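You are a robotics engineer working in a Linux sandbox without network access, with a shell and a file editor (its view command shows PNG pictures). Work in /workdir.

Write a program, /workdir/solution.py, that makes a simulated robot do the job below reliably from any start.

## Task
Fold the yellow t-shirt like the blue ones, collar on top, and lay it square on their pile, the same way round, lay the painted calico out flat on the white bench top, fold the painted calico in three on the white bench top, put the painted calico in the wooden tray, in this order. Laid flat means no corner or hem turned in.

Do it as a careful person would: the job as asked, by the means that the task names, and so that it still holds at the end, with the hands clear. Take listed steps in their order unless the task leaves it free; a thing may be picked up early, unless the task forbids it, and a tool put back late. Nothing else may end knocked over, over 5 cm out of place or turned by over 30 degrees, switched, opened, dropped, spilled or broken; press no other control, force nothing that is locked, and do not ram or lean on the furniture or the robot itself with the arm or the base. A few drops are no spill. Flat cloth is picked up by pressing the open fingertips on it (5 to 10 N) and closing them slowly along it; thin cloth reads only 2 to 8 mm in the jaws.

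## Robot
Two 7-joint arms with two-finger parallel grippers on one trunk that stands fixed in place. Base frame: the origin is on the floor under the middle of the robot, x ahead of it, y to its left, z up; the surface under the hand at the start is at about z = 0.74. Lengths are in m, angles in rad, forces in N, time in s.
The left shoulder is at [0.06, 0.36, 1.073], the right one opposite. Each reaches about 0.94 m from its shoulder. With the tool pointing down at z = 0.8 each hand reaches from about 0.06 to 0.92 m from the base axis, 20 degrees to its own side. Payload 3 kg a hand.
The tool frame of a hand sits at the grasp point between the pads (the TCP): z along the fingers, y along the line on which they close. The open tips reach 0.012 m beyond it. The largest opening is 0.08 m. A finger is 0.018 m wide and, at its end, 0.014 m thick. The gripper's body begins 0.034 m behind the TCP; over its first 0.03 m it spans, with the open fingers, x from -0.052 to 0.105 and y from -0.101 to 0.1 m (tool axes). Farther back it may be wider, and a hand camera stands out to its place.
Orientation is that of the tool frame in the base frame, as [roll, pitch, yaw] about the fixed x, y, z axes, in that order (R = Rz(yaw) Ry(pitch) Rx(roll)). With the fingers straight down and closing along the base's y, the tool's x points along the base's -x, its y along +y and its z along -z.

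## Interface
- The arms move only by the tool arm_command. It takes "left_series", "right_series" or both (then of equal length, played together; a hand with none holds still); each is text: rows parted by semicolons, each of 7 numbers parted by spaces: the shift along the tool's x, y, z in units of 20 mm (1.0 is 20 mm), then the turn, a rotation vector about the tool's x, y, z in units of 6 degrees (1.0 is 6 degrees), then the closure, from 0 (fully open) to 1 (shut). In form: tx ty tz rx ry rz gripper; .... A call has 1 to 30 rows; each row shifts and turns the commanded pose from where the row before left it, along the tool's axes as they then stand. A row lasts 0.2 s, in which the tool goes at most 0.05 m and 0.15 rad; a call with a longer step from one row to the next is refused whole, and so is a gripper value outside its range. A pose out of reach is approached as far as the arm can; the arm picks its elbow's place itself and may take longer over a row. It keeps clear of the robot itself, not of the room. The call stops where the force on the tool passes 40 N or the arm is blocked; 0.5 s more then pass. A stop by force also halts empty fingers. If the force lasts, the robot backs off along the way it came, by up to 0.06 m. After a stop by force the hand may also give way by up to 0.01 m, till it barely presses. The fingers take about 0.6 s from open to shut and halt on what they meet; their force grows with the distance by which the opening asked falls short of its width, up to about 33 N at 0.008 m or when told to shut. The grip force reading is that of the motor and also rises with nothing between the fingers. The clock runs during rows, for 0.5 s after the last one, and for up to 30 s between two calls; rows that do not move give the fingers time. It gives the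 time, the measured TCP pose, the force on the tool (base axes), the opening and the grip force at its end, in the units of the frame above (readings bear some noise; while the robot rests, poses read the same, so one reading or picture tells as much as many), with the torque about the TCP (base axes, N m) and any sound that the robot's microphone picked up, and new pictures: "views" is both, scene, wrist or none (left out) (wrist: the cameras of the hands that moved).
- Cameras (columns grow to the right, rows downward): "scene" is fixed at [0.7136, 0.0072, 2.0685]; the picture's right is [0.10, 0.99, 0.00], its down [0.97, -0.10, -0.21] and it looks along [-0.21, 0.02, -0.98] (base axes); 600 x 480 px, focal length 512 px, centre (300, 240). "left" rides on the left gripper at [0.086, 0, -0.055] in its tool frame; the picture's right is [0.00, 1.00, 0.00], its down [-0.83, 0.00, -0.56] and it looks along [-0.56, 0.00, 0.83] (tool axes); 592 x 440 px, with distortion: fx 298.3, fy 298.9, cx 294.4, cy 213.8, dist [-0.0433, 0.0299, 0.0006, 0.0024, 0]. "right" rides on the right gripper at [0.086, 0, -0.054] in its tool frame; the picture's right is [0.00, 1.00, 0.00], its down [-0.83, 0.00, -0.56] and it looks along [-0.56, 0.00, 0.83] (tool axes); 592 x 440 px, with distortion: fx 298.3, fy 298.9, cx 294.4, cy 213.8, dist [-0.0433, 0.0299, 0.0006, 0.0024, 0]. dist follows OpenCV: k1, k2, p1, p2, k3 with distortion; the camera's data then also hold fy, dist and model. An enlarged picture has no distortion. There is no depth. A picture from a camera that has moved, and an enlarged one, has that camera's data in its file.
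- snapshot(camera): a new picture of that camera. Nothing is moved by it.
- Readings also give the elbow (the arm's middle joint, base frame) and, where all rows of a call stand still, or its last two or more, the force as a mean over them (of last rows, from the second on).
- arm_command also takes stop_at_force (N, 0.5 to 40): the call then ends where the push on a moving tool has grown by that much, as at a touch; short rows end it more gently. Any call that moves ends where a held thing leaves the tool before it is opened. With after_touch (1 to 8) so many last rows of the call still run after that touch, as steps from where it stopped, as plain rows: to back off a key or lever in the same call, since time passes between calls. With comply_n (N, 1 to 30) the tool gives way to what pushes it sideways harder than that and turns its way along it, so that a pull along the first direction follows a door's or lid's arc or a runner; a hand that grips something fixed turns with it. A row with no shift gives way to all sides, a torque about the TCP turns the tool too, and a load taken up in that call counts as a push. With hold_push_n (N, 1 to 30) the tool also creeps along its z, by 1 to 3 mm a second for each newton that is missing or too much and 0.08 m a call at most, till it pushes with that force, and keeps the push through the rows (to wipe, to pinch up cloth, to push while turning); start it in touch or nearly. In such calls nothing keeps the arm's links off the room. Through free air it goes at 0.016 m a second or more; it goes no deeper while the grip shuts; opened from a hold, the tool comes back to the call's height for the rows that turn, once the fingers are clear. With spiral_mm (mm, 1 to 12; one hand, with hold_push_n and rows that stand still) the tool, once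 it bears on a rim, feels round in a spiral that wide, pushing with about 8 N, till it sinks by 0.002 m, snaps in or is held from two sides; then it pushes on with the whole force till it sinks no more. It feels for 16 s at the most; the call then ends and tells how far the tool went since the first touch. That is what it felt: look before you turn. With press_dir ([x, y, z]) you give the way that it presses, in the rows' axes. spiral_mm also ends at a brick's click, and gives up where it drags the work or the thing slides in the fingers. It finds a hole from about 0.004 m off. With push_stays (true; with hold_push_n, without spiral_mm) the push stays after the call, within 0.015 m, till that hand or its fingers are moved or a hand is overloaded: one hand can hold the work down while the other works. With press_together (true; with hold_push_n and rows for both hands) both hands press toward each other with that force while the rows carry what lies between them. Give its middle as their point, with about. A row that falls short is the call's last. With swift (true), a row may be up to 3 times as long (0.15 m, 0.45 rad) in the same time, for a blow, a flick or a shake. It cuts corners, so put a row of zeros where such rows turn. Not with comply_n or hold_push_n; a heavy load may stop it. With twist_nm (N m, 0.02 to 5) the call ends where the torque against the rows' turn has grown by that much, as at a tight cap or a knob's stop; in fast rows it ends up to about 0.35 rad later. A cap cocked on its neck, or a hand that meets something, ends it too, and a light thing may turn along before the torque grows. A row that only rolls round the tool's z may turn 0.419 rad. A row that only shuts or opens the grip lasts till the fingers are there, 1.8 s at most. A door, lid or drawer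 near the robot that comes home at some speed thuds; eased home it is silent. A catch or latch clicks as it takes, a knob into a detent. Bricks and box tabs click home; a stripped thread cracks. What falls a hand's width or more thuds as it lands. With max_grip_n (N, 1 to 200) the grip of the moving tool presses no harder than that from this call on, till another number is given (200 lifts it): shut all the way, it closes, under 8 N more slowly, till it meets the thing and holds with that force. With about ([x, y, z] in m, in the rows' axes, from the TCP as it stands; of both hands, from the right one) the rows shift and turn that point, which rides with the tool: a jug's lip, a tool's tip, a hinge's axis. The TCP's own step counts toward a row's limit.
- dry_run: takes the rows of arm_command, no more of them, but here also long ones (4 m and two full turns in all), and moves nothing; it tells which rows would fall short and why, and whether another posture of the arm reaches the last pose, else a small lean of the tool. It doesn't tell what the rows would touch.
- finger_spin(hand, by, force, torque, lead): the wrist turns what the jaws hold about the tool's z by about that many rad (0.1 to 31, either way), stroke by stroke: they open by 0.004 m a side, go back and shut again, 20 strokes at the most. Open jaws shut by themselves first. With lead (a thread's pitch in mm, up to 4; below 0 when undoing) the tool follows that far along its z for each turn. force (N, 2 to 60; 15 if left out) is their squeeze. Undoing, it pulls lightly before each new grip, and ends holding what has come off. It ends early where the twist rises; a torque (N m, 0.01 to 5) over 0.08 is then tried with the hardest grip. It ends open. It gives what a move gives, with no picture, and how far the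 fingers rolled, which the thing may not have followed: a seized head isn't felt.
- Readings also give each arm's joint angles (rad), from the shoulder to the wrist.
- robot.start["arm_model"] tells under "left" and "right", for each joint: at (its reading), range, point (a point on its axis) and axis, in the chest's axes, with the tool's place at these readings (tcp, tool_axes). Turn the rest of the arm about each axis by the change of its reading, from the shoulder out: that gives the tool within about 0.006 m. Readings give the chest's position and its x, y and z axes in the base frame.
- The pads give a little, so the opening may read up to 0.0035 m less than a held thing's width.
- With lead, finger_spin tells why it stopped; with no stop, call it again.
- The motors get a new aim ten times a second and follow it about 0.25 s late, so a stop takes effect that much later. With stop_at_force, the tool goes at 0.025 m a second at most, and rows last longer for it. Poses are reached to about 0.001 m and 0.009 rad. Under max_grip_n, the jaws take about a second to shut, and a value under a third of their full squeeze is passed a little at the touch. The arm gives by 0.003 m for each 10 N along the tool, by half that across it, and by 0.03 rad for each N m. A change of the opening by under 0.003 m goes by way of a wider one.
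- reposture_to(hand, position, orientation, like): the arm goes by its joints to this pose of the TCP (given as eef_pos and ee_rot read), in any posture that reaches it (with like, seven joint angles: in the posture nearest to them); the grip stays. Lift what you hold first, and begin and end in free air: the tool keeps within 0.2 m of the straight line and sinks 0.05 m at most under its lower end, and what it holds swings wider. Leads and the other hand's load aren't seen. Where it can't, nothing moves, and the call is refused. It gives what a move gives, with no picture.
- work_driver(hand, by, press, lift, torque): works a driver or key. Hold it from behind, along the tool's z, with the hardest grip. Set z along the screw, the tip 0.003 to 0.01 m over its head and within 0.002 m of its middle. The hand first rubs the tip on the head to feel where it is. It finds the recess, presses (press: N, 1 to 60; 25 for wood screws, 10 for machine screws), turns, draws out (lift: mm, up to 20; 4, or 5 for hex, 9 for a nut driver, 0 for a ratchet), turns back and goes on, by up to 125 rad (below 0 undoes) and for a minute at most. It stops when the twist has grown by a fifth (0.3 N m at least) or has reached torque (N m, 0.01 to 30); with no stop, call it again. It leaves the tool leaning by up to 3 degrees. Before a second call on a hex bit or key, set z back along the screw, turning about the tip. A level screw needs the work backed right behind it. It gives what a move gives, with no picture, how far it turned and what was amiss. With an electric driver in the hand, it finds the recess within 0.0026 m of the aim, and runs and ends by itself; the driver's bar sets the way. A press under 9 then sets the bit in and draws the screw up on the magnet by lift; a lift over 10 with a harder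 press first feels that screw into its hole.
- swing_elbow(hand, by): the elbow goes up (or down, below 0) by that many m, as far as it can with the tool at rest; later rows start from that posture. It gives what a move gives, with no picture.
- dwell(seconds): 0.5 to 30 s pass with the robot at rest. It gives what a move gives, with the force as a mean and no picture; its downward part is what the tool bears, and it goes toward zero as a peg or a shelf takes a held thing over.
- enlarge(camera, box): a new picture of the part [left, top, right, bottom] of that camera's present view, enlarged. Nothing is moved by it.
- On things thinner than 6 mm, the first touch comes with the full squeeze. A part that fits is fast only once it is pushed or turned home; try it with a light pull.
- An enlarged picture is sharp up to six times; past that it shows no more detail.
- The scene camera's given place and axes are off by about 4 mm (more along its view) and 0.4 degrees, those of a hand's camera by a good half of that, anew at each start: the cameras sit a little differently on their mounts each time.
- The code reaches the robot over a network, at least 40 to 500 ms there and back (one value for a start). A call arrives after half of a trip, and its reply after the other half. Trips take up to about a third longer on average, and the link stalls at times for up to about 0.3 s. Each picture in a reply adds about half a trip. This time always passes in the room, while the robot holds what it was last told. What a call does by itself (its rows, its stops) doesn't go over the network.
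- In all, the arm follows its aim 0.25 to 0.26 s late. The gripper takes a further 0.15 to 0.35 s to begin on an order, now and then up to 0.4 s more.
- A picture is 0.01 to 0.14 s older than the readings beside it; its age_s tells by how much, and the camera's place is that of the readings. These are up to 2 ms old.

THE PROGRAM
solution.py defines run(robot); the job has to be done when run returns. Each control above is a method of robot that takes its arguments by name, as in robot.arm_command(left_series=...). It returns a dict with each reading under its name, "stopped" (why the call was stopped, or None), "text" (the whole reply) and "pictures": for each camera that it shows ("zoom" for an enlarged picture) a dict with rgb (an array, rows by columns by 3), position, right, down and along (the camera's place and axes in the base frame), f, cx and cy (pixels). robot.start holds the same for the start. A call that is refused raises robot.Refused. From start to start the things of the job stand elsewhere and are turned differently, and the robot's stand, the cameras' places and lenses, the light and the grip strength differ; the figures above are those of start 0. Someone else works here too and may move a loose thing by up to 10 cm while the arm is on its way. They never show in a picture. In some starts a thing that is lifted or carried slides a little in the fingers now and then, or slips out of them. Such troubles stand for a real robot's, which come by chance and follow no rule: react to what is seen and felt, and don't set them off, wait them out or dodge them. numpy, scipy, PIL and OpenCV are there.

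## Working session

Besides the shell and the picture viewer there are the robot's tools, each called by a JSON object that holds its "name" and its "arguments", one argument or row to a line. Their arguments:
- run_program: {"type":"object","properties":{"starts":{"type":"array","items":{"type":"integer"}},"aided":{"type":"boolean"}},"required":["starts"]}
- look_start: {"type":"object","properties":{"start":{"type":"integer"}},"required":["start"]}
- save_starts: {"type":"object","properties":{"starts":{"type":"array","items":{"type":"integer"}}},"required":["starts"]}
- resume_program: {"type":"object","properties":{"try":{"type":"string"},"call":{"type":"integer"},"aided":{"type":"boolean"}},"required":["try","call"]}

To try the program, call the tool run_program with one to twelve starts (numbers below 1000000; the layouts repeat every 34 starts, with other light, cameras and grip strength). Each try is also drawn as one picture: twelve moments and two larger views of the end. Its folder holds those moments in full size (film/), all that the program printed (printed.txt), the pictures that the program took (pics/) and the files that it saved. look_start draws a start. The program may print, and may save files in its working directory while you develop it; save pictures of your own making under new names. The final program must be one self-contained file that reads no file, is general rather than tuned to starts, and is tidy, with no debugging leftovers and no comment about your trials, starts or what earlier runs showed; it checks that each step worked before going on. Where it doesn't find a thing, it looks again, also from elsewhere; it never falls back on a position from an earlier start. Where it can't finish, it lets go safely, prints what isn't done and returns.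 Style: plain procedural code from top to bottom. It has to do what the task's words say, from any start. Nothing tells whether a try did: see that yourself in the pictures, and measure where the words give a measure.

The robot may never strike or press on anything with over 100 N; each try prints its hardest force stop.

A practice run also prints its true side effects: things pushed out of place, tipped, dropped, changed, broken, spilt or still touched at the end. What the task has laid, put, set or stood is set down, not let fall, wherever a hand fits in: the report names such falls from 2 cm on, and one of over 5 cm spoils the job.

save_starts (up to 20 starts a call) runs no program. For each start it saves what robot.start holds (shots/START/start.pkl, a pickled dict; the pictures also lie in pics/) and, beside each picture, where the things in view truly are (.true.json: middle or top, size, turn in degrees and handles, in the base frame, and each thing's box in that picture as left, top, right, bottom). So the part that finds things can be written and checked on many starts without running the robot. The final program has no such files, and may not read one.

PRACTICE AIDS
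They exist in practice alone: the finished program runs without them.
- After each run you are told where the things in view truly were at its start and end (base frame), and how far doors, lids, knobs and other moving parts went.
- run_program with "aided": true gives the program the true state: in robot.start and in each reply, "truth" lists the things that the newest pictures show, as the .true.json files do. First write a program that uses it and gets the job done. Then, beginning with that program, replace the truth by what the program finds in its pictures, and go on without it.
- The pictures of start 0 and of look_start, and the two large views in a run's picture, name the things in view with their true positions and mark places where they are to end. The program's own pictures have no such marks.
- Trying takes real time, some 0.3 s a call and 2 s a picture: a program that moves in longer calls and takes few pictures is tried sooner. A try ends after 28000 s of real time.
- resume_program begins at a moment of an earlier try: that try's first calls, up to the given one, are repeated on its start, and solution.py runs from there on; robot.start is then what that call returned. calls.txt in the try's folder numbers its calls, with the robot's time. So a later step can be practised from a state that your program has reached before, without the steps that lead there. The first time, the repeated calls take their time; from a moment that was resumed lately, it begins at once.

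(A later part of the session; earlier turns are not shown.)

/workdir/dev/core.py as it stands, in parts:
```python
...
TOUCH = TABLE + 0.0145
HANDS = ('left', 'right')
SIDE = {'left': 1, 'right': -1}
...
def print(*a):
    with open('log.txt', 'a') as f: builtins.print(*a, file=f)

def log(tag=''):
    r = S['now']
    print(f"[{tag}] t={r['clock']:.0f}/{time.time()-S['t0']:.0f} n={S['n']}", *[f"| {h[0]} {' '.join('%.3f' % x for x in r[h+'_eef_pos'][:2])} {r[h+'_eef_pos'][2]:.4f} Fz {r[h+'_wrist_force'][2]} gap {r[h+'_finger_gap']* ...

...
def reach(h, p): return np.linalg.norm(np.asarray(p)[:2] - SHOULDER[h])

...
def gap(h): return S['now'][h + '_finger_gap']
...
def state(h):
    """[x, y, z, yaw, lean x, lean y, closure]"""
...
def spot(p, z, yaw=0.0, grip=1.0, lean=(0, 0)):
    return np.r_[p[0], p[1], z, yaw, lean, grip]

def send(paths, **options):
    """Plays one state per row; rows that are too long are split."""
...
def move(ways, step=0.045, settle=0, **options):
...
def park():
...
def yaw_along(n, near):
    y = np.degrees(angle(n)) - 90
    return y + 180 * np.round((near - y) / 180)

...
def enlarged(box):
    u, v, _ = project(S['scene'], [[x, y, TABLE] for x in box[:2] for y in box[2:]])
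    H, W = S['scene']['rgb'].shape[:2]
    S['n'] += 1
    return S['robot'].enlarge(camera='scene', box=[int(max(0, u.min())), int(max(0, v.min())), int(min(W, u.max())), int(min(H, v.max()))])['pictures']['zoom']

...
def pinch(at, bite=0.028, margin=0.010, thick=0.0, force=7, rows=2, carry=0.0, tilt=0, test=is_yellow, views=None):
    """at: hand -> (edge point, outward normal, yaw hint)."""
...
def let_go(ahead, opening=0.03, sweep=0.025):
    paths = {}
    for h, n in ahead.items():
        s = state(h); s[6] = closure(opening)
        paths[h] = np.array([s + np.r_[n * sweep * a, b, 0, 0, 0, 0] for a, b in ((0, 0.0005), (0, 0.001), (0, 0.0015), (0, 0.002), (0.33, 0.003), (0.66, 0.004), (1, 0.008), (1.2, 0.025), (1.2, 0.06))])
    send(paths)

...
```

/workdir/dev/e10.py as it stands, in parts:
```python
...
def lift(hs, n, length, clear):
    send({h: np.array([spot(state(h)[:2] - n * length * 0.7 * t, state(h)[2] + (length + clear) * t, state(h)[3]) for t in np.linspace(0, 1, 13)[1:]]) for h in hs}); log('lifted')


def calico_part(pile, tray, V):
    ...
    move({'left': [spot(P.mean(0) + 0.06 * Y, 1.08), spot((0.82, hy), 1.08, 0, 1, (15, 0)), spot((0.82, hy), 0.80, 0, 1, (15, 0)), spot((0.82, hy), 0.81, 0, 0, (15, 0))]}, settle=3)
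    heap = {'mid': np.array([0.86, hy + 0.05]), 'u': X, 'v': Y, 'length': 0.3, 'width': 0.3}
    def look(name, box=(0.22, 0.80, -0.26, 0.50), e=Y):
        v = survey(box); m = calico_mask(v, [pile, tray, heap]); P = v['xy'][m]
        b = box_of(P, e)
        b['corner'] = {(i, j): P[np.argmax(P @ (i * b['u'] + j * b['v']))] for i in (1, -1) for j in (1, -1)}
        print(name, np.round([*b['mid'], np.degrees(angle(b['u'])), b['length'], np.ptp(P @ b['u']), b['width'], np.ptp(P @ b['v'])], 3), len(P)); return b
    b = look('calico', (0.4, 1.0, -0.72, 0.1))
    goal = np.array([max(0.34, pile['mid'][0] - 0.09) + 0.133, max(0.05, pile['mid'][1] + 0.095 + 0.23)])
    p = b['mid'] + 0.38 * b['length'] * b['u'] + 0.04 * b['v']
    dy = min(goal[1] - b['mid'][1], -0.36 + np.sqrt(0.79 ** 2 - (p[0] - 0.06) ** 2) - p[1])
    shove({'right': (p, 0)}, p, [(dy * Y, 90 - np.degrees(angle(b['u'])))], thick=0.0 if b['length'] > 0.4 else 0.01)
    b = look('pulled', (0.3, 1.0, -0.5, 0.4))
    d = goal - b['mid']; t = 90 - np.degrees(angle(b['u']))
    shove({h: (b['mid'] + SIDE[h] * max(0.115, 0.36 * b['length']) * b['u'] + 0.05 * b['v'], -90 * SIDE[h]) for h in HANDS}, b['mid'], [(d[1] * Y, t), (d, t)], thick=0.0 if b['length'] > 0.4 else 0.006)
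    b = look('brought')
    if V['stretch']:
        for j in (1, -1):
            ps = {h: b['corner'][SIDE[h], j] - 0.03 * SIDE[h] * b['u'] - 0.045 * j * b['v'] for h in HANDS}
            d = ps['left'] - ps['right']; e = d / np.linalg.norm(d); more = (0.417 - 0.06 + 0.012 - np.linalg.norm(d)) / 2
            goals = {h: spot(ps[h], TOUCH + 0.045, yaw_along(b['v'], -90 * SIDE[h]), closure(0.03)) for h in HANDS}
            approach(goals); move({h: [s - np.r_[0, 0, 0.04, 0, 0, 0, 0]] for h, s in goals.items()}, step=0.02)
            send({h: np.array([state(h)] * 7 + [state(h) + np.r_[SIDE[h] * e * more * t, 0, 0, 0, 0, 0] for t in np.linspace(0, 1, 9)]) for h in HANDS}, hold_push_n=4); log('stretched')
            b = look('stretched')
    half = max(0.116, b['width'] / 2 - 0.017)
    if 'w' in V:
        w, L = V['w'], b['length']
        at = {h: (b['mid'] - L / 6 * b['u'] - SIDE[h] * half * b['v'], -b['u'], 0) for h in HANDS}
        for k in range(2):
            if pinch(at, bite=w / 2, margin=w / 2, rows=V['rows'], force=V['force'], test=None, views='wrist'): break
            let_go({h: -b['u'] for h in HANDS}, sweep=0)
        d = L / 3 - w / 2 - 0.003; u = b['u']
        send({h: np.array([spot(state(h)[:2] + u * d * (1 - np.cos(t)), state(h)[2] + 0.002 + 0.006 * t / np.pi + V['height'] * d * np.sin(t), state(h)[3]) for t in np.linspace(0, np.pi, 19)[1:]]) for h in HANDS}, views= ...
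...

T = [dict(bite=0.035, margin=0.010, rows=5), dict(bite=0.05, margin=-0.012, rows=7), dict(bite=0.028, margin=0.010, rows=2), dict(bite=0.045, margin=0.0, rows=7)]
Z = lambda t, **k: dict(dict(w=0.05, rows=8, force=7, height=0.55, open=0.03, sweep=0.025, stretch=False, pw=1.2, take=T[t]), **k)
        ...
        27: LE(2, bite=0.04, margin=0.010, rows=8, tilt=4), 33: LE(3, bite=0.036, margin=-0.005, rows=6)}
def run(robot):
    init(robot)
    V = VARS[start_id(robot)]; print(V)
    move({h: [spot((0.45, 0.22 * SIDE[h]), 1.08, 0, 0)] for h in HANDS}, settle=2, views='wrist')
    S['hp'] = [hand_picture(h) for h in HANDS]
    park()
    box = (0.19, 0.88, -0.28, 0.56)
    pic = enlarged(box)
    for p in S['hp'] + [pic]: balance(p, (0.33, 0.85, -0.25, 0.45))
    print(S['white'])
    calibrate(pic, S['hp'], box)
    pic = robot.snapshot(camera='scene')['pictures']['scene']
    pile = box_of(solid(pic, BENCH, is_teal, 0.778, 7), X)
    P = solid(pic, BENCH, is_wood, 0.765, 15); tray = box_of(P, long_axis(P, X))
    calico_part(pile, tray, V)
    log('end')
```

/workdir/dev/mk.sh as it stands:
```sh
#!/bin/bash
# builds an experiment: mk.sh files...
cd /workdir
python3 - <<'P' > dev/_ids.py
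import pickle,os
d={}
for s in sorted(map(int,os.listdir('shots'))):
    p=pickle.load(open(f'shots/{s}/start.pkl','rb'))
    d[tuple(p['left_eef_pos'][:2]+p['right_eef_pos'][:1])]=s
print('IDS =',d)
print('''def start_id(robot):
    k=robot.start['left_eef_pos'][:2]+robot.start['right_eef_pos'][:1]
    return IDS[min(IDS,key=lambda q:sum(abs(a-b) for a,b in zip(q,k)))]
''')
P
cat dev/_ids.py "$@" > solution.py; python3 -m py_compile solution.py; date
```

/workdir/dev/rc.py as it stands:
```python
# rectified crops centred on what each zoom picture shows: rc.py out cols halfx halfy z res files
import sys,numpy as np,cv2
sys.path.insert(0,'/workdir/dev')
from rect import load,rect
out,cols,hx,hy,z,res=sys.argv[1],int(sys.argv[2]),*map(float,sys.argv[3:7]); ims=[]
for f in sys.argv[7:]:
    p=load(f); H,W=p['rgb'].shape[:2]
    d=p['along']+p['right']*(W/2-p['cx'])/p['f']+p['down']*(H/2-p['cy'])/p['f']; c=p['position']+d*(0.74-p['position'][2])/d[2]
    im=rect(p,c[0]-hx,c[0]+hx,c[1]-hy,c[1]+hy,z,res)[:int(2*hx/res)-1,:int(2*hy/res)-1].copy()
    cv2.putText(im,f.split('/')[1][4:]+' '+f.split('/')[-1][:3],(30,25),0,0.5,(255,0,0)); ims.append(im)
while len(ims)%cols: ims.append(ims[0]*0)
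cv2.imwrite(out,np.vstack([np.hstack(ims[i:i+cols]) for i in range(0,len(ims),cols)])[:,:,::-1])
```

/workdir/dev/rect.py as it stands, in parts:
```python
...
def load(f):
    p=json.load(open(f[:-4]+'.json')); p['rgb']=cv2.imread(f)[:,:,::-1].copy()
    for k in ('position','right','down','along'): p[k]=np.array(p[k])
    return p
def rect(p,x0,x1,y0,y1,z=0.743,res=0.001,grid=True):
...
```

View /tmp/c.png

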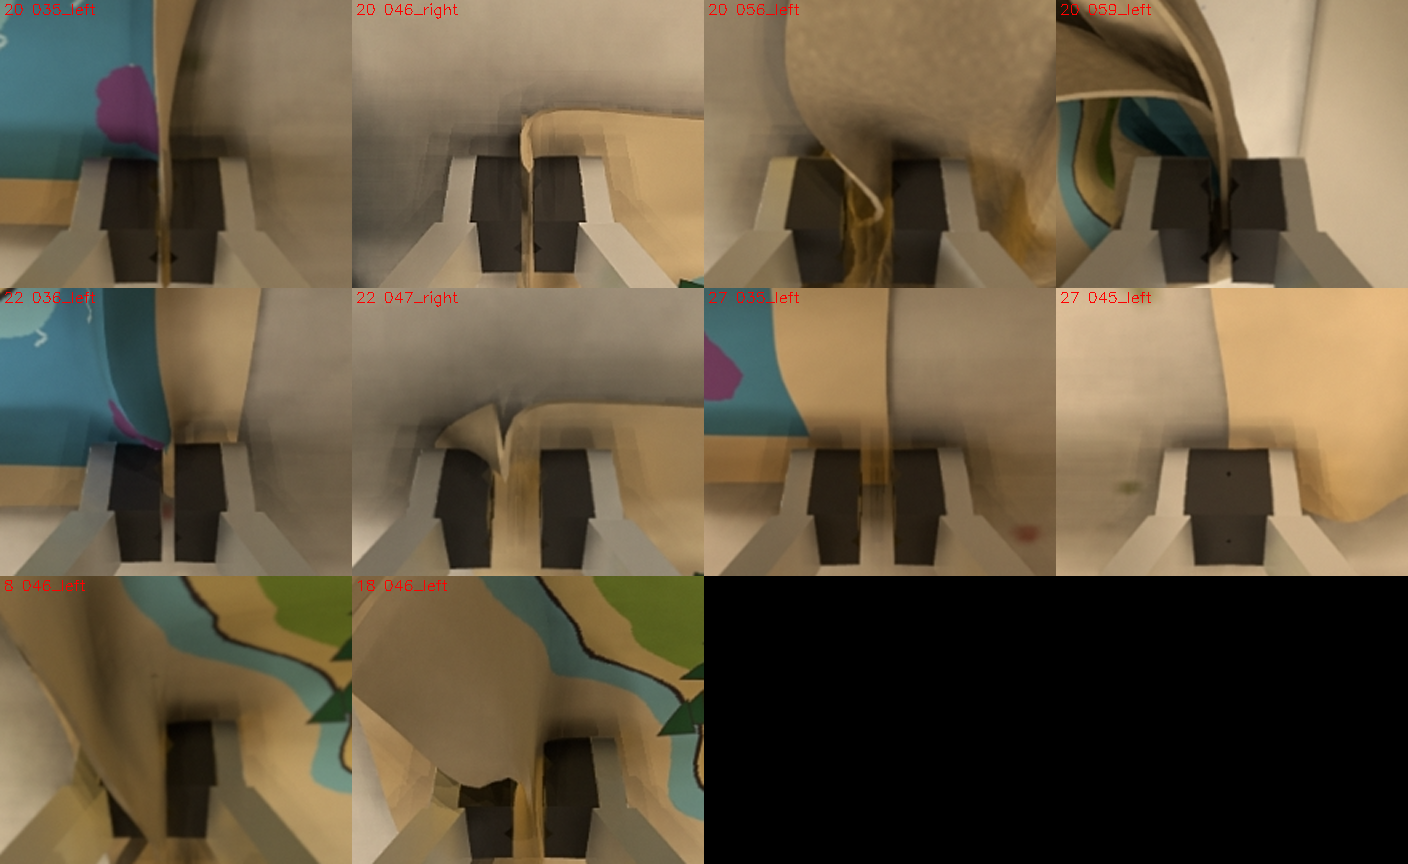

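```bash
cd /workdir
python3 - <<'P'
s=open('dev/e10.py').read()
a=s.index("    half = max(0.116"); b=s.index("T = [dict(")
new='''    for s, f in ((1, 0.135), (-1, None)):
        f = f or b['length'] / 2 - 0.003
        ends = {h: b['corner'][s, -SIDE[h]] for h in HANDS}
        mid, e = (ends['left'] + ends['right']) / 2, -b['v']
        half = max(0.1165, (ends['left'] - ends['right']) @ e / 2 - 0.017)
        at = {h: (ends[h] - ((ends[h] - mid) @ e - SIDE[h] * half) * e, s * b['u'], 0) for h in HANDS}
        for k in range(2):
            if pinch(at, test=is_calico, views='wrist', **V['pinch']): break
            let_go({h: at[h][1] for h in at}, sweep=0.01)
        n = s * b['u']; paths = {}
        for h in HANDS:
            st = state(h); d = f + (at[h][0] - b['mid']) @ n - b['length'] / 2 - V['pinch']['bite'] - 0.003
            paths[h] = np.array([spot(st[:2] - n * d * (1 - np.cos(t)), st[2] + 0.002 + (TOUCH + (0.004 if s == 1 else 0.006) - st[2]) * t / np.pi + V['height'] * d * np.sin(t), st[3]) for t in np.linspace(0, np.pi, 15)[1:]])
        send(paths); log('folded')
        let_go({h: -n for h in HANDS}, sweep=0.035)
        b = look('flap', e=Y if s == 1 else X)
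    n = -b['u']; p = b['mid'] + n * b['length'] / 2
    for k, T in enumerate(V['take']):
        print('take', T)
        pinch({'left': (p, n, -90)}, test=is_calico, thick=0.003, **T)
        s0 = state('left')
        send({'left': np.array([s0 + np.r_[-n * 0.025 * t, 0.05 * t, 0, 0, 0, 0] for t in np.linspace(0, 1, 6)])}, views='wrist'); log('tested')
        if gap('left') > 0.0034 or k == len(V['take']) - 1: break
        send({'left': np.array([s0 + np.r_[-n * 0.025 * t + n * 0.004, 0.004 + 0.046 * t, 0, 0, 0, 0] for t in np.linspace(1, 0, 6)])})
        let_go({'left': n}, sweep=0.035)
        b = look('again', e=X); n = -b['u']; p = b['mid'] + n * b['length'] / 2
    tu = tray['u']; ty = yaw_along(tu, -90); L = 0.19
    def over(a, z, lean):
        p = tray['mid'] + a * tu
        return spot(p, z, ty, 1, (lean - np.interp(reach('left', p), [0.19, 0.30], [25, 0])) * tu)
    lift(['left'], n, L, 0.05)
    move({'left': [over(0.135, 1.04, 35)]}, step=0.03, settle=3, views='both'); log('over')
    send({'left': np.array([over(0.135 - 0.23 * t, 0.765 + 0.225 * (1 - t ** V['pw']), 35 * max(0, 1 - 2 * t)) for t in np.linspace(0, 1, 20)])}, views='wrist'); log('in tray')
    let_go({'left': -tu}, sweep=0.03)
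    park(); enlarged((tray['mid'][0] - 0.22, tray['mid'][0] + 0.22, tray['mid'][1] - 0.18, tray['mid'][1] + 0.18))

'''
tab='''PI = lambda bite, margin, rows, tilt=0, force=7: dict(bite=bite, margin=margin, rows=rows, tilt=tilt, force=force)
E = [PI(.04, .01, 8), PI(.045, .015, 3), PI(.05, .02, 8), PI(.04, .01, 2, 1), PI(.045, .015, 8, 1), PI(.04, .03, 4, 0, 10)]
T = [PI(.04, .012, 5), PI(.04, .012, 5, 2), PI(.04, .012, 5, 3.3), PI(.04, .012, 5, 1.5, 14), PI(.05, .025, 4, 2, 9), PI(.055, -.012, 4, 0, 12)]
VARS = {s: dict(pinch=E[i % 6], take=[T[(i + i // 6 * 3 + k) % 6] for k in range(3)], height=(0.55, 0.75)[i // 6], pw=(1.2, 1.0)[i % 2], stretch=False) for i, s in enumerate([4, 5, 6, 8, 11, 18, 0, 7, 20, 22, 27, 33])}
np.set_printoptions(suppress=True)
'''
s=s[:a]+new+tab+s[s.index('def run(robot):'):]
s=s.replace("max(0.05, pile['mid'][1] + 0.095 + 0.23)])","min(max(0.05, pile['mid'][1] + 0.095 + 0.11 + 0.21), tray['mid'][1] - 0.105 * abs(tray['u'][0]) - 0.175 * abs(tray['u'][1]) - 0.055 - 0.21)])")
s=s.replace("box=(0.22, 0.80, -0.26, 0.50)","box=(0.22, 0.80, -0.22, 0.56)")
open('dev/e11.py','w').write(s)
P
bash dev/mk.sh dev/core.py dev/see.py dev/e11.py; python3 dev/mock.py 4 20:4 2>&1 | tail -5
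```

```text
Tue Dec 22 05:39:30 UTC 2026
4 ok 197
20:4 ok 196
```

{"name": "run_program", "arguments": {
  "starts": [4,5,6,8,11,18,0,7,20,22,27,33]
}}

```text
start 4: the program ran to its end; ended at 196 s after 61 calls; force stops 1, the hardest at 40 N; side effects: none; picture: runs/014_start4/film.png
truly, at the start (base frame, m): yellow t-shirt middle [0.512, 0.134, 0.742]; painted calico middle [0.712, -0.326, 0.741]; white bench top top [0.597, 0.1, 0.74], turned -90.0 degrees; calico tray top [0.467, 0.525, 0.745], turned 0.0 degrees; folded blue t-shirt middle [0.404, -0.272, 0.771], turned -86.0 degrees; folded blue t-shirt middle [0.404, -0.267, 0.75], turned -89.0 degrees; wooden tray middle [0.467, 0.525, 0.752], turned 0.0 degrees
truly, at the end (base frame, m): yellow t-shirt middle [0.826, 0.557, 0.768]; painted calico middle [0.476, 0.511, 0.75]; white bench top top [0.597, 0.1, 0.74], turned -90.0 degrees; calico tray top [0.467, 0.525, 0.745], turned 0.0 degrees

start 5: the program ran to its end; ended at 161 s after 45 calls; force stops 0; side effects: none; picture: runs/014_start5/film.png
truly, at the start (base frame, m): yellow t-shirt middle [0.516, 0.088, 0.742]; painted calico middle [0.699, -0.347, 0.741]; white bench top top [0.597, 0.05, 0.74], turned -90.0 degrees; calico tray top [0.467, 0.475, 0.745], turned 0.0 degrees; folded blue t-shirt middle [0.405, -0.328, 0.771], turned -88.0 degrees; folded blue t-shirt middle [0.404, -0.324, 0.75], turned -91.0 degrees; wooden tray middle [0.467, 0.475, 0.752], turned 0.0 degrees
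truly, at the end (base frame, m): yellow t-shirt middle [0.828, 0.513, 0.766]; painted calico middle [0.476, 0.478, 0.754]; white bench top top [0.597, 0.05, 0.74], turned -90.0 degrees; calico tray top [0.467, 0.475, 0.745], turned 0.0 degrees

start 6: the program ran to its end; ended at 197 s after 62 calls; force stops 2, the hardest at 40 N; side effects: none; picture: runs/014_start6/film.png
truly, at the start (base frame, m): yellow t-shirt middle [0.478, 0.12, 0.742]; painted calico middle [0.686, -0.32, 0.741]; white bench top top [0.547, 0.1, 0.74], turned -90.0 degrees; calico tray top [0.425, 0.549, 0.745], turned -165.0 degrees; folded blue t-shirt middle [0.353, -0.278, 0.771], turned -92.0 degrees; folded blue t-shirt middle [0.352, -0.277, 0.75], turned -95.0 degrees
truly, at the end (base frame, m): yellow t-shirt middle [0.817, 0.565, 0.766]; painted calico middle [0.446, 0.565, 0.76]; white bench top top [0.547, 0.1, 0.74], turned -90.0 degrees; calico tray top [0.425, 0.549, 0.745], turned -165.0 degrees

start 8: the program ran to its end; ended at 220 s after 58 calls; force stops 0; side effects: none; picture: runs/014_start8/film.png
truly, at the start (base frame, m): yellow t-shirt middle [0.588, 0.147, 0.742]; painted calico middle [0.767, -0.295, 0.741]; white bench top top [0.647, 0.1, 0.74], turned -90.0 degrees; calico tray top [0.517, 0.525, 0.745], turned 0.0 degrees; folded blue t-shirt middle [0.46, -0.263, 0.771], turned -86.0 degrees; folded blue t-shirt middle [0.461, -0.258, 0.75], turned -89.0 degrees
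truly, at the end (base frame, m): yellow t-shirt middle [0.827, 0.561, 0.768]; painted calico middle [0.519, 0.52, 0.75]; white bench top top [0.647, 0.1, 0.74], turned -90.0 degrees; calico tray top [0.517, 0.525, 0.745], turned 0.0 degrees

start 11: the program ran to its end; ended at 192 s after 53 calls; force stops 0; side effects: none; picture: runs/014_start11/film.png
truly, at the start (base frame, m): yellow t-shirt middle [0.566, 0.044, 0.742]; painted calico middle [0.754, -0.382, 0.741]; white bench top top [0.647, 0.0, 0.74], turned -90.0 degrees; calico tray top [0.517, 0.425, 0.745], turned 0.0 degrees; folded blue t-shirt middle [0.449, -0.383, 0.771], turned -90.0 degrees; folded blue t-shirt middle [0.448, -0.381, 0.75], turned -93.0 degrees
truly, at the end (base frame, m): yellow t-shirt middle [0.827, 0.447, 0.767]; painted calico middle [0.574, 0.374, 0.756]; white bench top top [0.647, 0.0, 0.74], turned -90.0 degrees; calico tray top [0.517, 0.425, 0.745], turned 0.0 degrees

start 18: the program ran to its end; ended at 197 s after 62 calls; force stops 0; side effects: none; picture: runs/014_start18/film.png
truly, at the start (base frame, m): yellow t-shirt middle [0.458, 0.136, 0.742]; painted calico middle [0.694, -0.327, 0.741]; white bench top top [0.547, 0.1, 0.74], turned -90.0 degrees; calico tray top [0.417, 0.525, 0.745], turned 0.0 degrees; folded blue t-shirt middle [0.357, -0.261, 0.771], turned -89.0 degrees; folded blue t-shirt middle [0.356, -0.258, 0.75], turned -91.0 degrees; wooden tray middle [0.417, 0.525, 0.752], turned 0.0 degrees
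truly, at the end (base frame, m): yellow t-shirt middle [0.82, 0.541, 0.772]; painted calico middle [0.435, 0.515, 0.756]; white bench top top [0.547, 0.1, 0.74], turned -90.0 degrees; calico tray top [0.417, 0.525, 0.745], turned 0.0 degrees

start 0: the program ran to its end; ended at 207 s after 63 calls; force stops 0; side effects: none; picture: runs/014_start0/film.png
truly, at the start (base frame, m): yellow t-shirt middle [0.478, 0.02, 0.742]; painted calico middle [0.676, -0.444, 0.741]; white bench top top [0.547, 0.0, 0.74], turned -90.0 degrees; calico tray top [0.384, 0.477, 0.745], turned -3.0 degrees; folded blue t-shirt middle [0.354, -0.372, 0.771], turned -93.0 degrees; folded blue t-shirt middle [0.353, -0.371, 0.75], turned -95.0 degrees
truly, at the end (base frame, m): yellow t-shirt middle [0.817, 0.508, 0.767]; painted calico middle [0.376, 0.476, 0.75]; white bench top top [0.547, 0.0, 0.74], turned -90.0 degrees; calico tray top [0.384, 0.477, 0.745], turned -3.0 degrees

start 7: the program ran to its end; ended at 162 s after 52 calls; force stops 1, the hardest at 57 N; side effects: none; picture: runs/014_start7/film.png
truly, at the start (base frame, m): yellow t-shirt middle [0.578, 0.24, 0.742]; painted calico middle [0.752, -0.198, 0.741]; white bench top top [0.647, 0.2, 0.74], turned -90.0 degrees; calico tray top [0.517, 0.625, 0.745], turned 0.0 degrees; folded blue t-shirt middle [0.451, -0.167, 0.771], turned -91.0 degrees; wooden tray middle [0.517, 0.625, 0.752], turned 0.0 degrees
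truly, at the end (base frame, m): yellow t-shirt middle [0.823, 0.566, 0.768]; painted calico middle [0.514, 0.613, 0.755]; white bench top top [0.647, 0.2, 0.74], turned -90.0 degrees; calico tray top [0.517, 0.625, 0.745], turned 0.0 degrees

start 20: the program ran to its end; ended at 182 s after 54 calls; force stops 0; side effects: none; picture: runs/014_start20/film.png
truly, at the start (base frame, m): yellow t-shirt middle [0.443, 0.133, 0.742]; painted calico middle [0.65, -0.325, 0.741]; white bench top top [0.547, 0.1, 0.74], turned -90.0 degrees; calico tray top [0.417, 0.525, 0.745], turned 0.0 degrees; folded blue t-shirt middle [0.353, -0.249, 0.771], turned -85.0 degrees; folded blue t-shirt middle [0.354, -0.243, 0.75], turned -88.0 degrees; wooden tray middle [0.417, 0.525, 0.752], turned 0.0 degrees
truly, at the end (base frame, m): yellow t-shirt middle [0.824, 0.558, 0.77]; painted calico middle [0.437, 0.495, 0.762]; white bench top top [0.547, 0.1, 0.74], turned -90.0 degrees; calico tray top [0.417, 0.525, 0.745], turned 0.0 degrees

start 22: the program ran to its end; ended at 155 s after 46 calls; force stops 0; side effects: none; picture: runs/014_start22/film.png
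truly, at the start (base frame, m): yellow t-shirt middle [0.581, 0.032, 0.742]; painted calico middle [0.702, -0.435, 0.741]; white bench top top [0.597, 0.0, 0.74], turned -90.0 degrees; calico tray top [0.467, 0.425, 0.745], turned 0.0 degrees; folded blue t-shirt middle [0.401, -0.366, 0.771], turned -92.0 degrees; folded blue t-shirt middle [0.4, -0.365, 0.75], turned -95.0 degrees; wooden tray middle [0.467, 0.425, 0.752], turned 0.0 degrees
truly, at the end (base frame, m): yellow t-shirt middle [0.82, 0.454, 0.767]; painted calico middle [0.486, 0.403, 0.751]; white bench top top [0.597, 0.0, 0.74], turned -90.0 degrees; calico tray top [0.467, 0.425, 0.745], turned 0.0 degrees

start 27: the program ran to its end; ended at 195 s after 61 calls; force stops 1, the hardest at 40 N; side effects: none; picture: runs/014_start27/film.png
truly, at the start (base frame, m): yellow t-shirt middle [0.521, 0.085, 0.742]; painted calico middle [0.716, -0.336, 0.741]; white bench top top [0.597, 0.05, 0.74], turned -90.0 degrees; calico tray top [0.467, 0.475, 0.745], turned 0.0 degrees; folded blue t-shirt middle [0.405, -0.313, 0.771], turned -89.0 degrees; folded blue t-shirt middle [0.403, -0.31, 0.75], turned -91.0 degrees; wooden tray middle [0.467, 0.475, 0.752], turned 0.0 degrees
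truly, at the end (base frame, m): yellow t-shirt middle [0.826, 0.507, 0.767]; painted calico middle [0.469, 0.464, 0.75]; white bench top top [0.597, 0.05, 0.74], turned -90.0 degrees; calico tray top [0.467, 0.475, 0.745], turned 0.0 degrees

start 33: the program ran to its end; ended at 169 s after 46 calls; force stops 0; side effects: none; picture: runs/014_start33/film.png
truly, at the start (base frame, m): yellow t-shirt middle [0.561, 0.131, 0.742]; painted calico middle [0.766, -0.333, 0.741]; white bench top top [0.647, 0.1, 0.74], turned -90.0 degrees; calico tray top [0.517, 0.525, 0.745], turned 0.0 degrees; folded blue t-shirt middle [0.455, -0.263, 0.771], turned -89.0 degrees; folded blue t-shirt middle [0.453, -0.26, 0.75], turned -91.0 degrees; wooden tray middle [0.517, 0.525, 0.752], turned 0.0 degrees
truly, at the end (base frame, m): yellow t-shirt middle [0.816, 0.551, 0.766]; painted calico middle [0.521, 0.521, 0.751]; white bench top top [0.647, 0.1, 0.74], turned -90.0 degrees; calico tray top [0.517, 0.525, 0.745], turned 0.0 degrees
```

```bash
cd /workdir; cat > dev/lg2.sh <<'E'
#!/bin/bash
r=$1; shift
for s in "$@"; do echo -n "== $s: "; grep -v 'POSTURE\|shoved\|^{\|edge shift\|^calico\|^pulled\|\[end\|\[lifted' /workdir/runs/${r}_start$s/log.txt | tail -n +2 | sed -E "s/t=[0-9]*\/[0-9]* n=[0-9]* //; s/\| ([lr]) [-0-9.]* [-0-9.]* 0\.(7[0-9]*|[0-9.]*) Fz ([-0-9]*)\.[0-9] gap ([-0-9.]*) gf ([-0-9]*)/\1 z\2 F\3 g\4\/\5/g; s/\| l [-0-9.]* [-0-9.]* 1\.[0-9]* Fz [-0-9.]* gap/g/; s/STOP stopped in row ([0-9]*) \((.)[a-z]* hand\): (.{22}).*/STOP\1\2 \3/; s/take \{'bite': ([-0-9.]*), 'margin': ([-0-9.]*), 'rows': ([0-9]*), 'tilt': ([0-9.]*), 'force': ([0-9]*)\}/\nTAKE b\1 m\2 t\4 F\5/; s/  +/ /g" | cut -c1-110 | tr '\n' ';' ; echo; done
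E
bash dev/lg2.sh 014 4 0 5 7 6 20 8 22 11 27 18 33
fs=""; for s in 4 5 6 8 11 18 0 7 20 22 27 33; do fs="$fs $(ls runs/014_start$s/pics/*zoom.png | sed -n 7p)"; done; echo $fs | wc -w; python3 - $fs <<'P'
import sys,re,numpy as np,cv2
sys.path.insert(0,'dev')
from rect import load,rect
ims=[]
for f in sys.argv[1:]:
    l=[x for x in open(f.split('/pics')[0]+'/log.txt') if x.startswith('flap')][-1]
    x,y=[float(a) for a in re.findall(r'-?\d+\.\d*',l)[:2]]
    im=rect(load(f),x-.17,x+.17,y-.125,y+.125,0.745,0.001)[:339,:249].copy(); cv2.putText(im,f.split('/')[1][9:],(30,25),0,0.6,(255,0,0)); ims.append(im)
cv2.imwrite('/tmp/a.png',np.vstack([np.hstack(ims[i:i+6]) for i in (0,6)])[:,:,::-1])
P
fs=""; for s in 4 5 6 8 11 18 0 7 20 22 27 33; do fs="$fs $(ls runs/014_start$s/pics/*zoom.png | tail -1)"; done; python3 dev/rc.py /tmp/b.png 6 0.2 0.14 0.755 0.0011 $fs
```

```text
== 4: brought [ 0.472 0.148 89.875 0.418 0.432 0.266 0.281] 112869;[pinched] l z7538 F8 g2.3/39 r z7537 F5 g2.5/40;[folded] l z7571 F0 g2.3/40 r z7564 F0 g2.5/40;flap [ 0.472 0.108 89.713 0.287 0.303 0.269 0.281] 78694;[pinched] l z7536 F7 g2.3/40 r z7537 F7 g2.3/40;[folded] l z7592 F1 g2.3/40 r z7599 F1 g2.3/40;flap [ 0.472 0.156 -0.66 0.276 0.28 0.147 0.152] 40316;;TAKE b0.04 m0.012 t0 F7;[pinched] l z7549 F7 g3.5/12;[tested] l z8025 F-0 g3.3/11;again [ 0.443 0.155 -0.334 0.27 0.273 0.148 0.152] 39903;;TAKE b0.04 m0.012 t2 F7;[pinched] l z7548 F6 g3.6/14;[tested] l z8030 F-0 g3.2/13;REACH left (row 9: joint 4 at its end (1 is at the shoulder); short by 0.012 m and 0.0 rad);REACH left (row 1: joint 4 at its end (1 is at the shoulder); short by 0.012 m and 0.0 rad);again [ 0.419 0.153 -1.856 0.272 0.274 0.147 0.151] 35791;;TAKE b0.04 m0.012 t3.3 F7;STOP10l the force on the tool ;[pinched] l z7541 F5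 g28.8/1;[tested] l z8029 F-0 g4.4/39;[over] g 3.8 gf 40;[in tray] l z7656 F2 g3.7/40;
== 0: brought [ 0.474 0.05 90.073 0.418 0.432 0.266 0.28 ] 112954;[pinched] l z7538 F6 g2.2/33 r z7538 F6 g2.5/33;[folded] l z7569 F0 g2.2/32 r z7573 F1 g2.5/33;flap [ 0.473 0.006 87.957 0.281 0.297 0.27 0.28 ] 77004;[pinched] l z7538 F8 g2.6/33 r z7539 F4 g2.4/33;[folded] l z7581 F0 g2.6/33 r z7596 F0 g2.4/33;flap [ 0.472 0.05 -0.681 0.275 0.278 0.142 0.148] 39203;;TAKE b0.04 m0.012 t1.5 F14;[pinched] l z7547 F17 g3.1/33;[tested] l z7981 F-0 g3.0/33;again [ 0.449 0.046 -0.879 0.273 0.276 0.142 0.148] 39103;;TAKE b0.05 m0.025 t2 F9;[pinched] l z7547 F11 g3.7/10;[tested] l z8013 F-0 g3.2/10;again [ 0.408 0.048 -0.703 0.277 0.279 0.142 0.149] 39520;;TAKE b0.055 m-0.012 t0 F12;[pinched] l z7547 F10 g6.2/25;[tested] l z7998 F0 g5.9/23;[over] g 5.3 gf 22;[in tray] l z7630 F0 g5.2/22;
== 5: brought [ 0.475 0.088 89.416 0.418 0.431 0.266 0.282] 112798;[pinched] l z7536 F6 g2.8/9 r z7539 F6 g3.3/7;[folded] l z7570 F-0 g2.7/8 r z7576 F1 g3.0/7;flap [ 0.475 0.052 89.149 0.289 0.303 0.269 0.283] 79171;[pinched] l z7539 F6 g2.9/8 r z7539 F6 g2.6/21;[folded] l z7579 F0 g3.1/7 r z7591 F0 g2.6/21;flap [ 0.471 0.099 -4.219 0.277 0.284 0.152 0.157] 41980;;TAKE b0.04 m0.012 t2 F7;[pinched] l z7566 F5 g6.7/9;[tested] l z8044 F0 g3.5/22;[over] g 3.5 gf 22;[in tray] l z7669 F2 g3.5/21;
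== 7: brought [ 0.495 0.249 90.228 0.414 0.429 0.265 0.279] 111623;REACH right (row 28: the arm is stretched; short by 0.031 m and 0.0 rad);REACH right (row 1: the arm is stretched; short by 0.016 m and 0.0 rad);REACH right (row 10: the arm is stretched; short by 0.0 m and 0.0 rad);[pinched] l z7943 F-0 g0.0/28 r z8187 F-0 g0.2/28;REACH right (row 5: the arm is stretched; short by 0.004 m and 0.0 rad);REACH right (row 6: the arm is stretched; short by 0.028 m and 0.0 rad);REACH right (row 1: the arm is stretched; short by 0.019 m and 0.0 rad);[pinched] l z7939 F-0 g0.0/29 r z8225 F-0 g0.0/28;REACH right (row 5: the arm is stretched; short by 0.004 m and 0.0 rad);[folded] l z7597 F-0 g0.0/28 r z7597 F-1 g0.0/29;flap [ 0.495 0.249 90.223 0.414 0.428 0.265 0.279] 111632;[pinched] l z7538 F8 g2.9/11 r z7537 F5 g2.8/8;[folded] l z7604 F1 g2.9/10 r z7597 F2 g2.8/7;REACH right (row 5: the arm is stretched; short by 0.011 m and 0.0 rad);flap [0.499 0.327 2.592 0.267 0.277 0.206 0.212] 55516;;TAKE b0.05 m0.025 t2 F9;STOP9l the force on the tool ;[pinched] l z7539 F1 g67.7/3;[tested] l z8028 F-0 g7.7/21;[over] g 7.7 gf 22;[in tray] l z7649 F0 g7.6/22;
== 6: brought [ 0.475 0.137 90.084 0.413 0.426 0.262 0.278] 109943;[pinched] l z7539 F8 g2.7/13 r z7538 F8 g2.6/36;[folded] l z7564 F0 g2.7/13 r z7585 F1 g2.6/36;flap [ 0.473 0.103 90.599 0.277 0.291 0.264 0.274] 74792;[pinched] l z7539 F7 g8.4/4 r z7537 F5 g2.2/31;STOP3l the held thing left th;[folded] l z7700 F1 g2.5/36 r z7718 F0 g2.2/31;flap [ 0.474 0.074 -0.073 0.262 0.273 0.276 0.287] 73556;;TAKE b0.04 m0.012 t3.3 F7;[pinched] l z7538 F6 g1.7/28;[tested] l z8025 F-0 g1.5/28;again [ 0.476 0.075 -1.304 0.259 0.274 0.275 0.287] 72790;;TAKE b0.04 m0.012 t1.5 F14;STOP9l the force on the tool ;[pinched] l z7534 F3 g41.9/0;[tested] l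 z8033 F-0 g2.2/36;again [ 0.462 0.076 -2.676 0.261 0.274 0.267 0.281] 70304;;TAKE b0.05 m0.025 t2 F9;STOP12l the force on the tool ;[pinched] l z7535 F1 g6.1/1;[tested] l z8043 F-0 g3.3/17;[over] g 3.3 gf 17;[in tray] l z7666 F0 g3.3/17;
== 20: brought [ 0.473 0.151 90. 0.417 0.431 0.265 0.281] 112576;STOP14r the held thing left th;[pinched] l z7541 F1 g6.0/0 r z7542 F0 g9.0/0;[folded] l z7607 F1 g2.5/38 r z7604 F0 g2.4/38;flap [ 0.473 0.112 90.975 0.273 0.285 0.267 0.276] 73900;[pinched] l z7541 F7 g2.6/28 r z7539 F7 g7.2/4;[folded] l z7606 F2 g2.6/28 r z7618 F7 g2.4/38;flap [ 0.472 0.151 -3.294 0.273 0.277 0.15 0.154] 40385;;TAKE b0.055 m-0.012 t0 F12;[pinched] l z7564 F16 g2.8/14;[tested] l z8025 F-0 g2.8/14;again [ 0.462 0.153 -4.352 0.272 0.278 0.149 0.153] 39692;;TAKE b0.04 m0.012 t0 F7;[pinched] l z7570 F6 g4.4/14;[tested] l z8050 F-0 g4.3/13;[over] g 3.7 gf 13;[in tray] l z7654 F1 g3.7/13;
== 8: brought [ 0.5 0.146 89.314 0.414 0.43 0.264 0.279] 111352;[pinched] l z7535 F8 g6.9/4 r z7537 F7 g2.3/41;[folded] l z7561 F1 g2.2/41 r z7572 F1 g2.3/41;flap [ 0.5 0.102 90.608 0.274 0.292 0.267 0.28 ] 74822;[pinched] l z7541 F5 g0.2/32 r z7536 F6 g2.3/41;[pinched] l z7538 F6 g2.9/18 r z7537 F6 g2.6/41;[folded] l z7581 F0 g2.9/18 r z7593 F0 g2.6/41;flap [0.496 0.136 2.529 0.276 0.281 0.14 0.147] 38496;;TAKE b0.04 m0.012 t1.5 F14;[pinched] l z7552 F12 g3.1/40;[tested] l z7998 F0 g3.0/40;again [0.482 0.132 3.634 0.271 0.279 0.14 0.146] 37978;;TAKE b0.05 m0.025 t2 F9;[pinched] l z7549 F9 g4.0/11;[tested] l z8018 F-0 g3.6/10;[over] g 3.6 gf 10;[in tray] l z7663 F-0 g3.6/10;
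== 22: brought [ 0.474 0.053 89.317 0.414 0.429 0.265 0.28 ] 111448;[pinched] l z7536 F5 g4.8/5 r z7537 F7 g5.6/3;[folded] l z7564 F-0 g2.8/22 r z7557 F0 g2.8/22;flap [ 0.474 0.014 87.728 0.279 0.293 0.269 0.281] 76420;[pinched] l z7539 F8 g2.4/22 r z7538 F5 g11.4/22;[folded] l z7566 F2 g2.4/22 r z7595 F1 g1.6/22;flap [ 0.472 0.061 -1.487 0.273 0.277 0.132 0.149] 35894;;TAKE b0.04 m0.012 t0 F7;[pinched] l z7556 F7 g3.5/13;[tested] l z8029 F-0 g3.6/14;[over] g 2.8 gf 22;[in tray] l z7649 F0 g2.8/22;
== 11: brought [ 0.493 0.051 90.387 0.413 0.426 0.265 0.281] 111410;[pinched] l z7539 F5 g6.3/4 r z7538 F6 g7.4/4;[folded] l z7563 F6 g2.5/25 r z7571 F3 g2.7/24;flap [ 0.492 0.021 91.578 0.284 0.301 0.268 0.279] 77410;[pinched] l z7536 F6 g3.0/7 r z7537 F6 g2.5/16;[folded] l z7576 F-0 g2.9/6 r z7580 F-0 g2.5/16;flap [ 0.488 0.068 -4.285 0.277 0.281 0.15 0.154] 41238;;TAKE b0.05 m0.025 t2 F9;[pinched] l z7547 F6 g3.7/25;[tested] l z8027 F0 g3.4/25;again [ 0.459 0.062 -8.586 0.268 0.272 0.149 0.155] 39759;;TAKE b0.055 m-0.012 t0 F12;[pinched] l z7560 F10 g9.9/23;[tested] l z8022 F0 g9.0/21;[over] g 9.0 gf 21;[in tray] l z7672 F0 g8.9/21;
== 27: brought [ 0.472 0.101 89.825 0.413 0.428 0.265 0.279] 111430;[pinched] l z7536 F7 g2.7/15 r z7538 F7 g6.6/4;[folded] l z7572 F-0 g2.7/14 r z7563 F2 g2.7/31;flap [ 0.47 0.063 88.074 0.282 0.296 0.269 0.279] 77145;[pinched] l z7537 F7 g2.3/26 r z7537 F3 g2.4/29;[folded] l z7593 F0 g2.3/26 r z7588 F0 g2.4/29;flap [ 0.473 0.102 -2.185 0.274 0.277 0.147 0.153] 40424;;TAKE b0.04 m0.012 t2 F7;[pinched] l z7550 F6 g3.4/10;[tested] l z8003 F-0 g3.4/10;again [ 0.447 0.102 -1.365 0.278 0.28 0.146 0.151] 40457;;TAKE b0.04 m0.012 t3.3 F7;[pinched] l z7552 F7 g4.3/31;[tested] l z8044 F-0 g3.2/31;again [ 0.422 0.1 -3.847 0.274 0.276 0.146 0.153] 40025;;TAKE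 b0.04 m0.012 t1.5 F14;STOP9l the force on the tool ;[pinched] l z7539 F6 g67.2/0;[tested] l z8035 F-0 g3.9/11;[over] g 3.9 gf 11;[in tray] l z7668 F0 g3.9/11;
== 18: brought [ 0.473 0.153 89.922 0.419 0.434 0.267 0.282] 113691;[pinched] l z7538 F10 g2.9/7 r z7539 F9 g3.5/7;[folded] l z7555 F1 g2.9/6 r z7553 F3 g2.9/5;flap [ 0.468 0.131 89.054 0.283 0.303 0.27 0.28 ] 78169;[pinched] l z7535 F9 g2.7/19 r z7538 F12 g2.8/22;[folded] l z7564 F1 g2.7/20 r z7569 F0 g2.8/21;flap [ 0.471 0.156 -1.591 0.275 0.277 0.149 0.156] 41111;;TAKE b0.055 m-0.012 t0 F12;[pinched] l z7554 F29 g0.4/3;[tested] l z8018 F-0 g0.4/2;again [ 0.48 0.156 -0.931 0.273 0.277 0.15 0.156] 41123;;TAKE b0.04 m0.012 t0 F7;[pinched] l z7550 F7 g4.3/9;[tested] l z8028 F1 g3.4/7;again [ 0.455 0.152 -1.14 0.279 0.281 0.148 0.154] 41013;;TAKE b0.04 m0.012 t2 F7;[pinched] l z7550 F6 g2.9/27;[tested] l z8020 F-0 g3.4/27;[over] g 3.0 gf 27;[in tray] l z7656 F0 g3.3/27;
== 33: brought [ 0.496 0.151 90.445 0.413 0.429 0.264 0.28 ] 111056;[pinched] l z7537 F11 g3.8/4 r z7540 F8 g6.2/6;[folded] l z7548 F4 g2.2/31 r z7552 F4 g2.5/31;flap [ 0.493 0.132 89.336 0.275 0.288 0.268 0.276] 74759;[pinched] l z7538 F8 g2.7/24 r z7537 F10 g2.5/19;[folded] l z7576 F0 g2.7/24 r z7564 F1 g2.5/19;flap [0.495 0.175 4.883 0.27 0.275 0.137 0.146] 37125;;TAKE b0.04 m0.012 t3.3 F7;[pinched] l z7547 F7 g6.7/10;[tested] l z8042 F0 g6.4/9;[over] g 6.3 gf 8;[in tray] l z7652 F-0 g5.7/6;
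12
```

View /tmp/a.png

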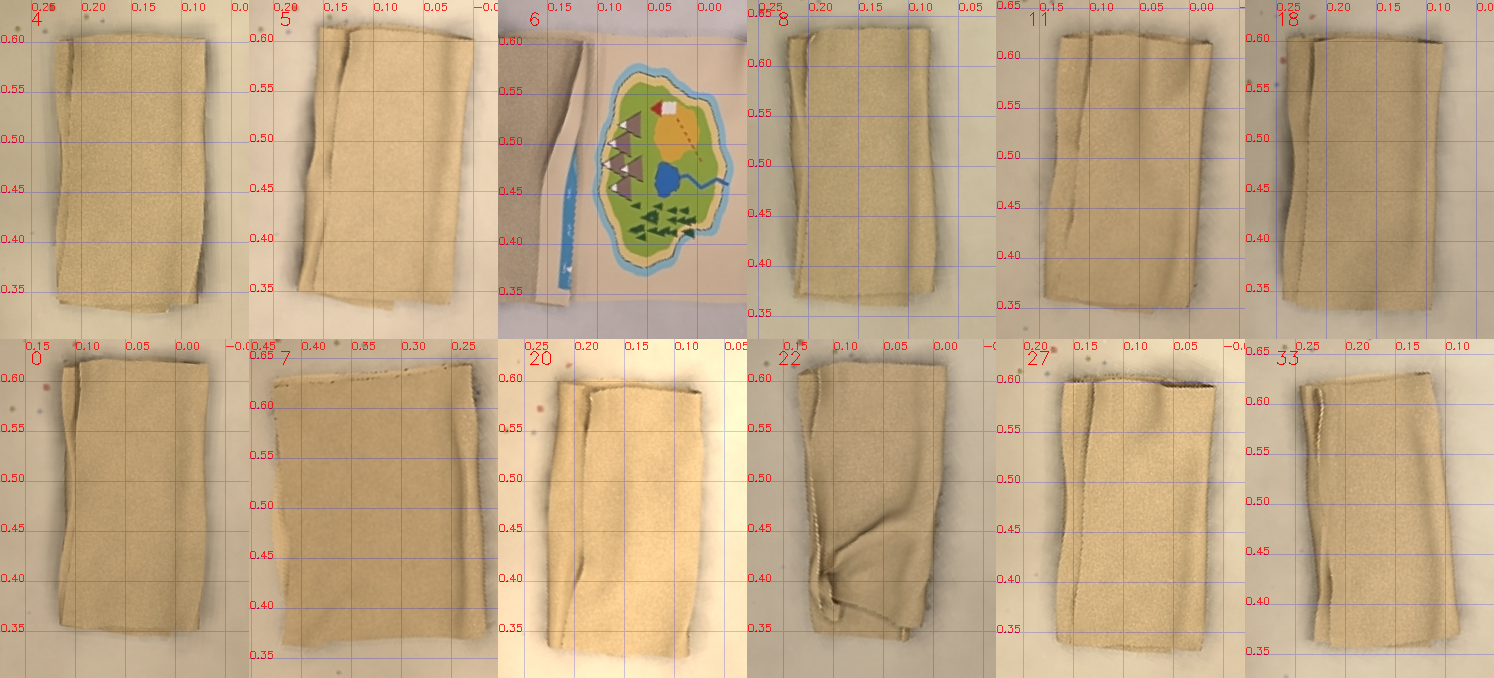

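View /tmp/b.png

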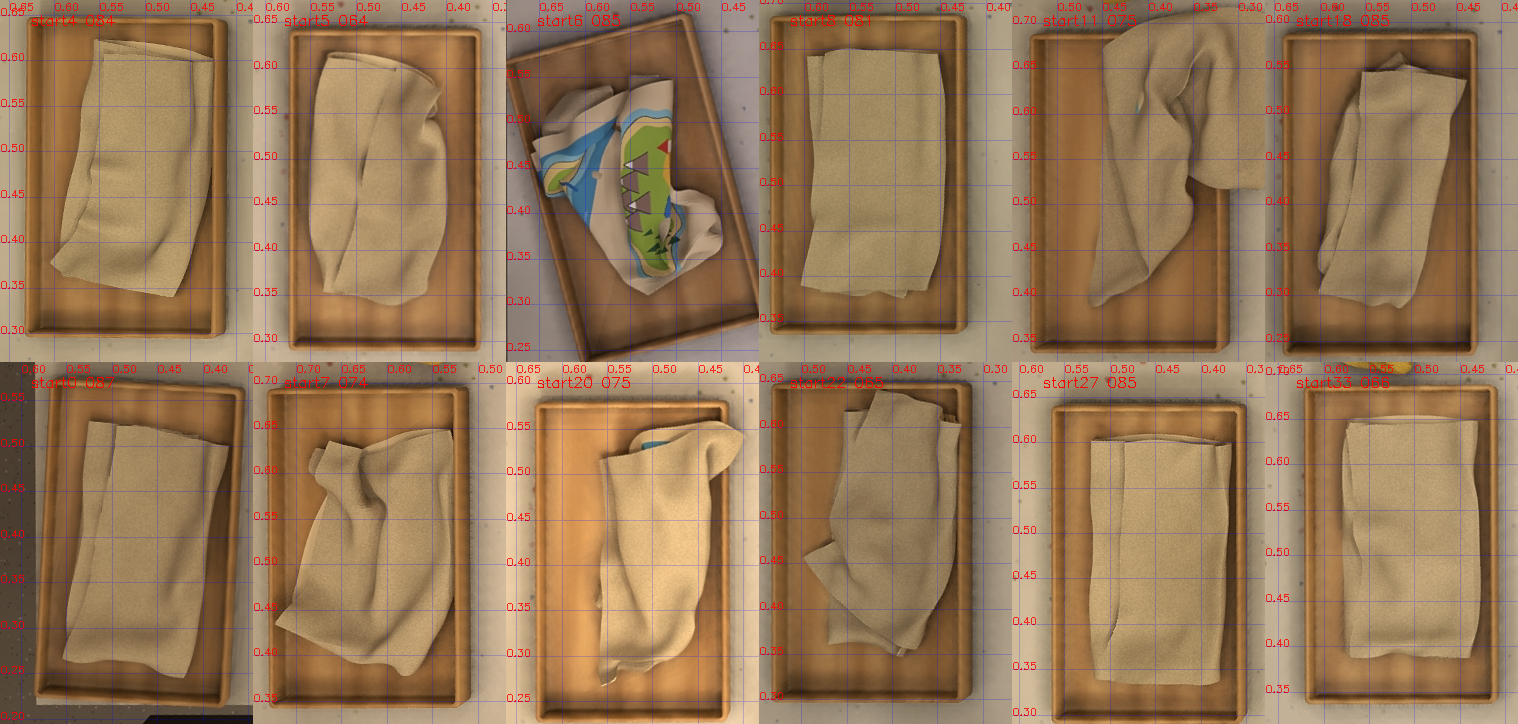

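```bash
cd /workdir; python3 - <<'P'
import glob,json,re,cv2,numpy as np
ims=[]
for s in [4,0,5,20,8,22,11,27,18,33]:
    d=f'runs/014_start{s}'
    L=open(d+'/log.txt').read().split('\n')
    takes=[l for l in L if l.startswith('take')]; tests=[l for l in L if l.startswith('[tested')]
    fs=[]
    for f in sorted(glob.glob(d+'/pics/*_left.png')):
        j=json.load(open(f[:-3]+'json'))
        if 0.848<j['position'][2]<0.866 and abs(j['right'][0])>0.9: fs.append((f,j['position']))
    fs=[f for f,p in fs]
    fs=fs[1::2] if len(fs)==2*len(takes) else fs
    for f,t,g in zip(fs,takes,tests):
        t=eval(t[5:]); im=cv2.imread(f)[90:370,150:440].copy()
        cv2.putText(im,f"{s} b{t['bite']} m{t['margin']} t{t['tilt']} F{t['force']} "+g.split('gap')[1],(3,14),0,0.42,(0,0,255)); ims.append(im)
    print(s,len(fs),len(takes))
while len(ims)%6: ims.append(ims[0]*0)
cv2.imwrite('/tmp/c.png',np.vstack([np.hstack(ims[i:i+6]) for i in range(0,len(ims),6)]))
P
grep -A3 "1.5, 'force': 14" runs/014_start27/log.txt | cut -c1-200
```

```text
4 5 3
0 3 3
5 1 1
20 2 2
8 2 2
22 1 1
11 2 2
27 3 3
18 3 3
33 1 1
{'pinch': {'bite': 0.045, 'margin': 0.015, 'rows': 8, 'tilt': 1, 'force': 7}, 'take': [{'bite': 0.04, 'margin': 0.012, 'rows': 5, 'tilt': 2, 'force': 7}, {'bite': 0.04, 'margin': 0.012, 'rows': 5, 'ti
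{'left': array([0.14763832, 0.22350932]), 'right': array([0.06604004, 0.17452002]), 'scene': array([0.09545135, 0.17854023])}
edge shift left None
[pinched] t=17/108 n=7 | l 0.546 0.097 0.7548 Fz 6.9 gap 3.4 gf 31
--
take {'bite': 0.04, 'margin': 0.012, 'rows': 5, 'tilt': 1.5, 'force': 14}
edge shift left -0.0035
STOP stopped in row 9 (left hand): the force on the tool passed its limit at 40 N (the readings are from after the stop); the commanded
[pinched] t=173/725 n=53 | l 0.305 0.107 0.7539 Fz 6.0 gap 67.2 gf 0
```

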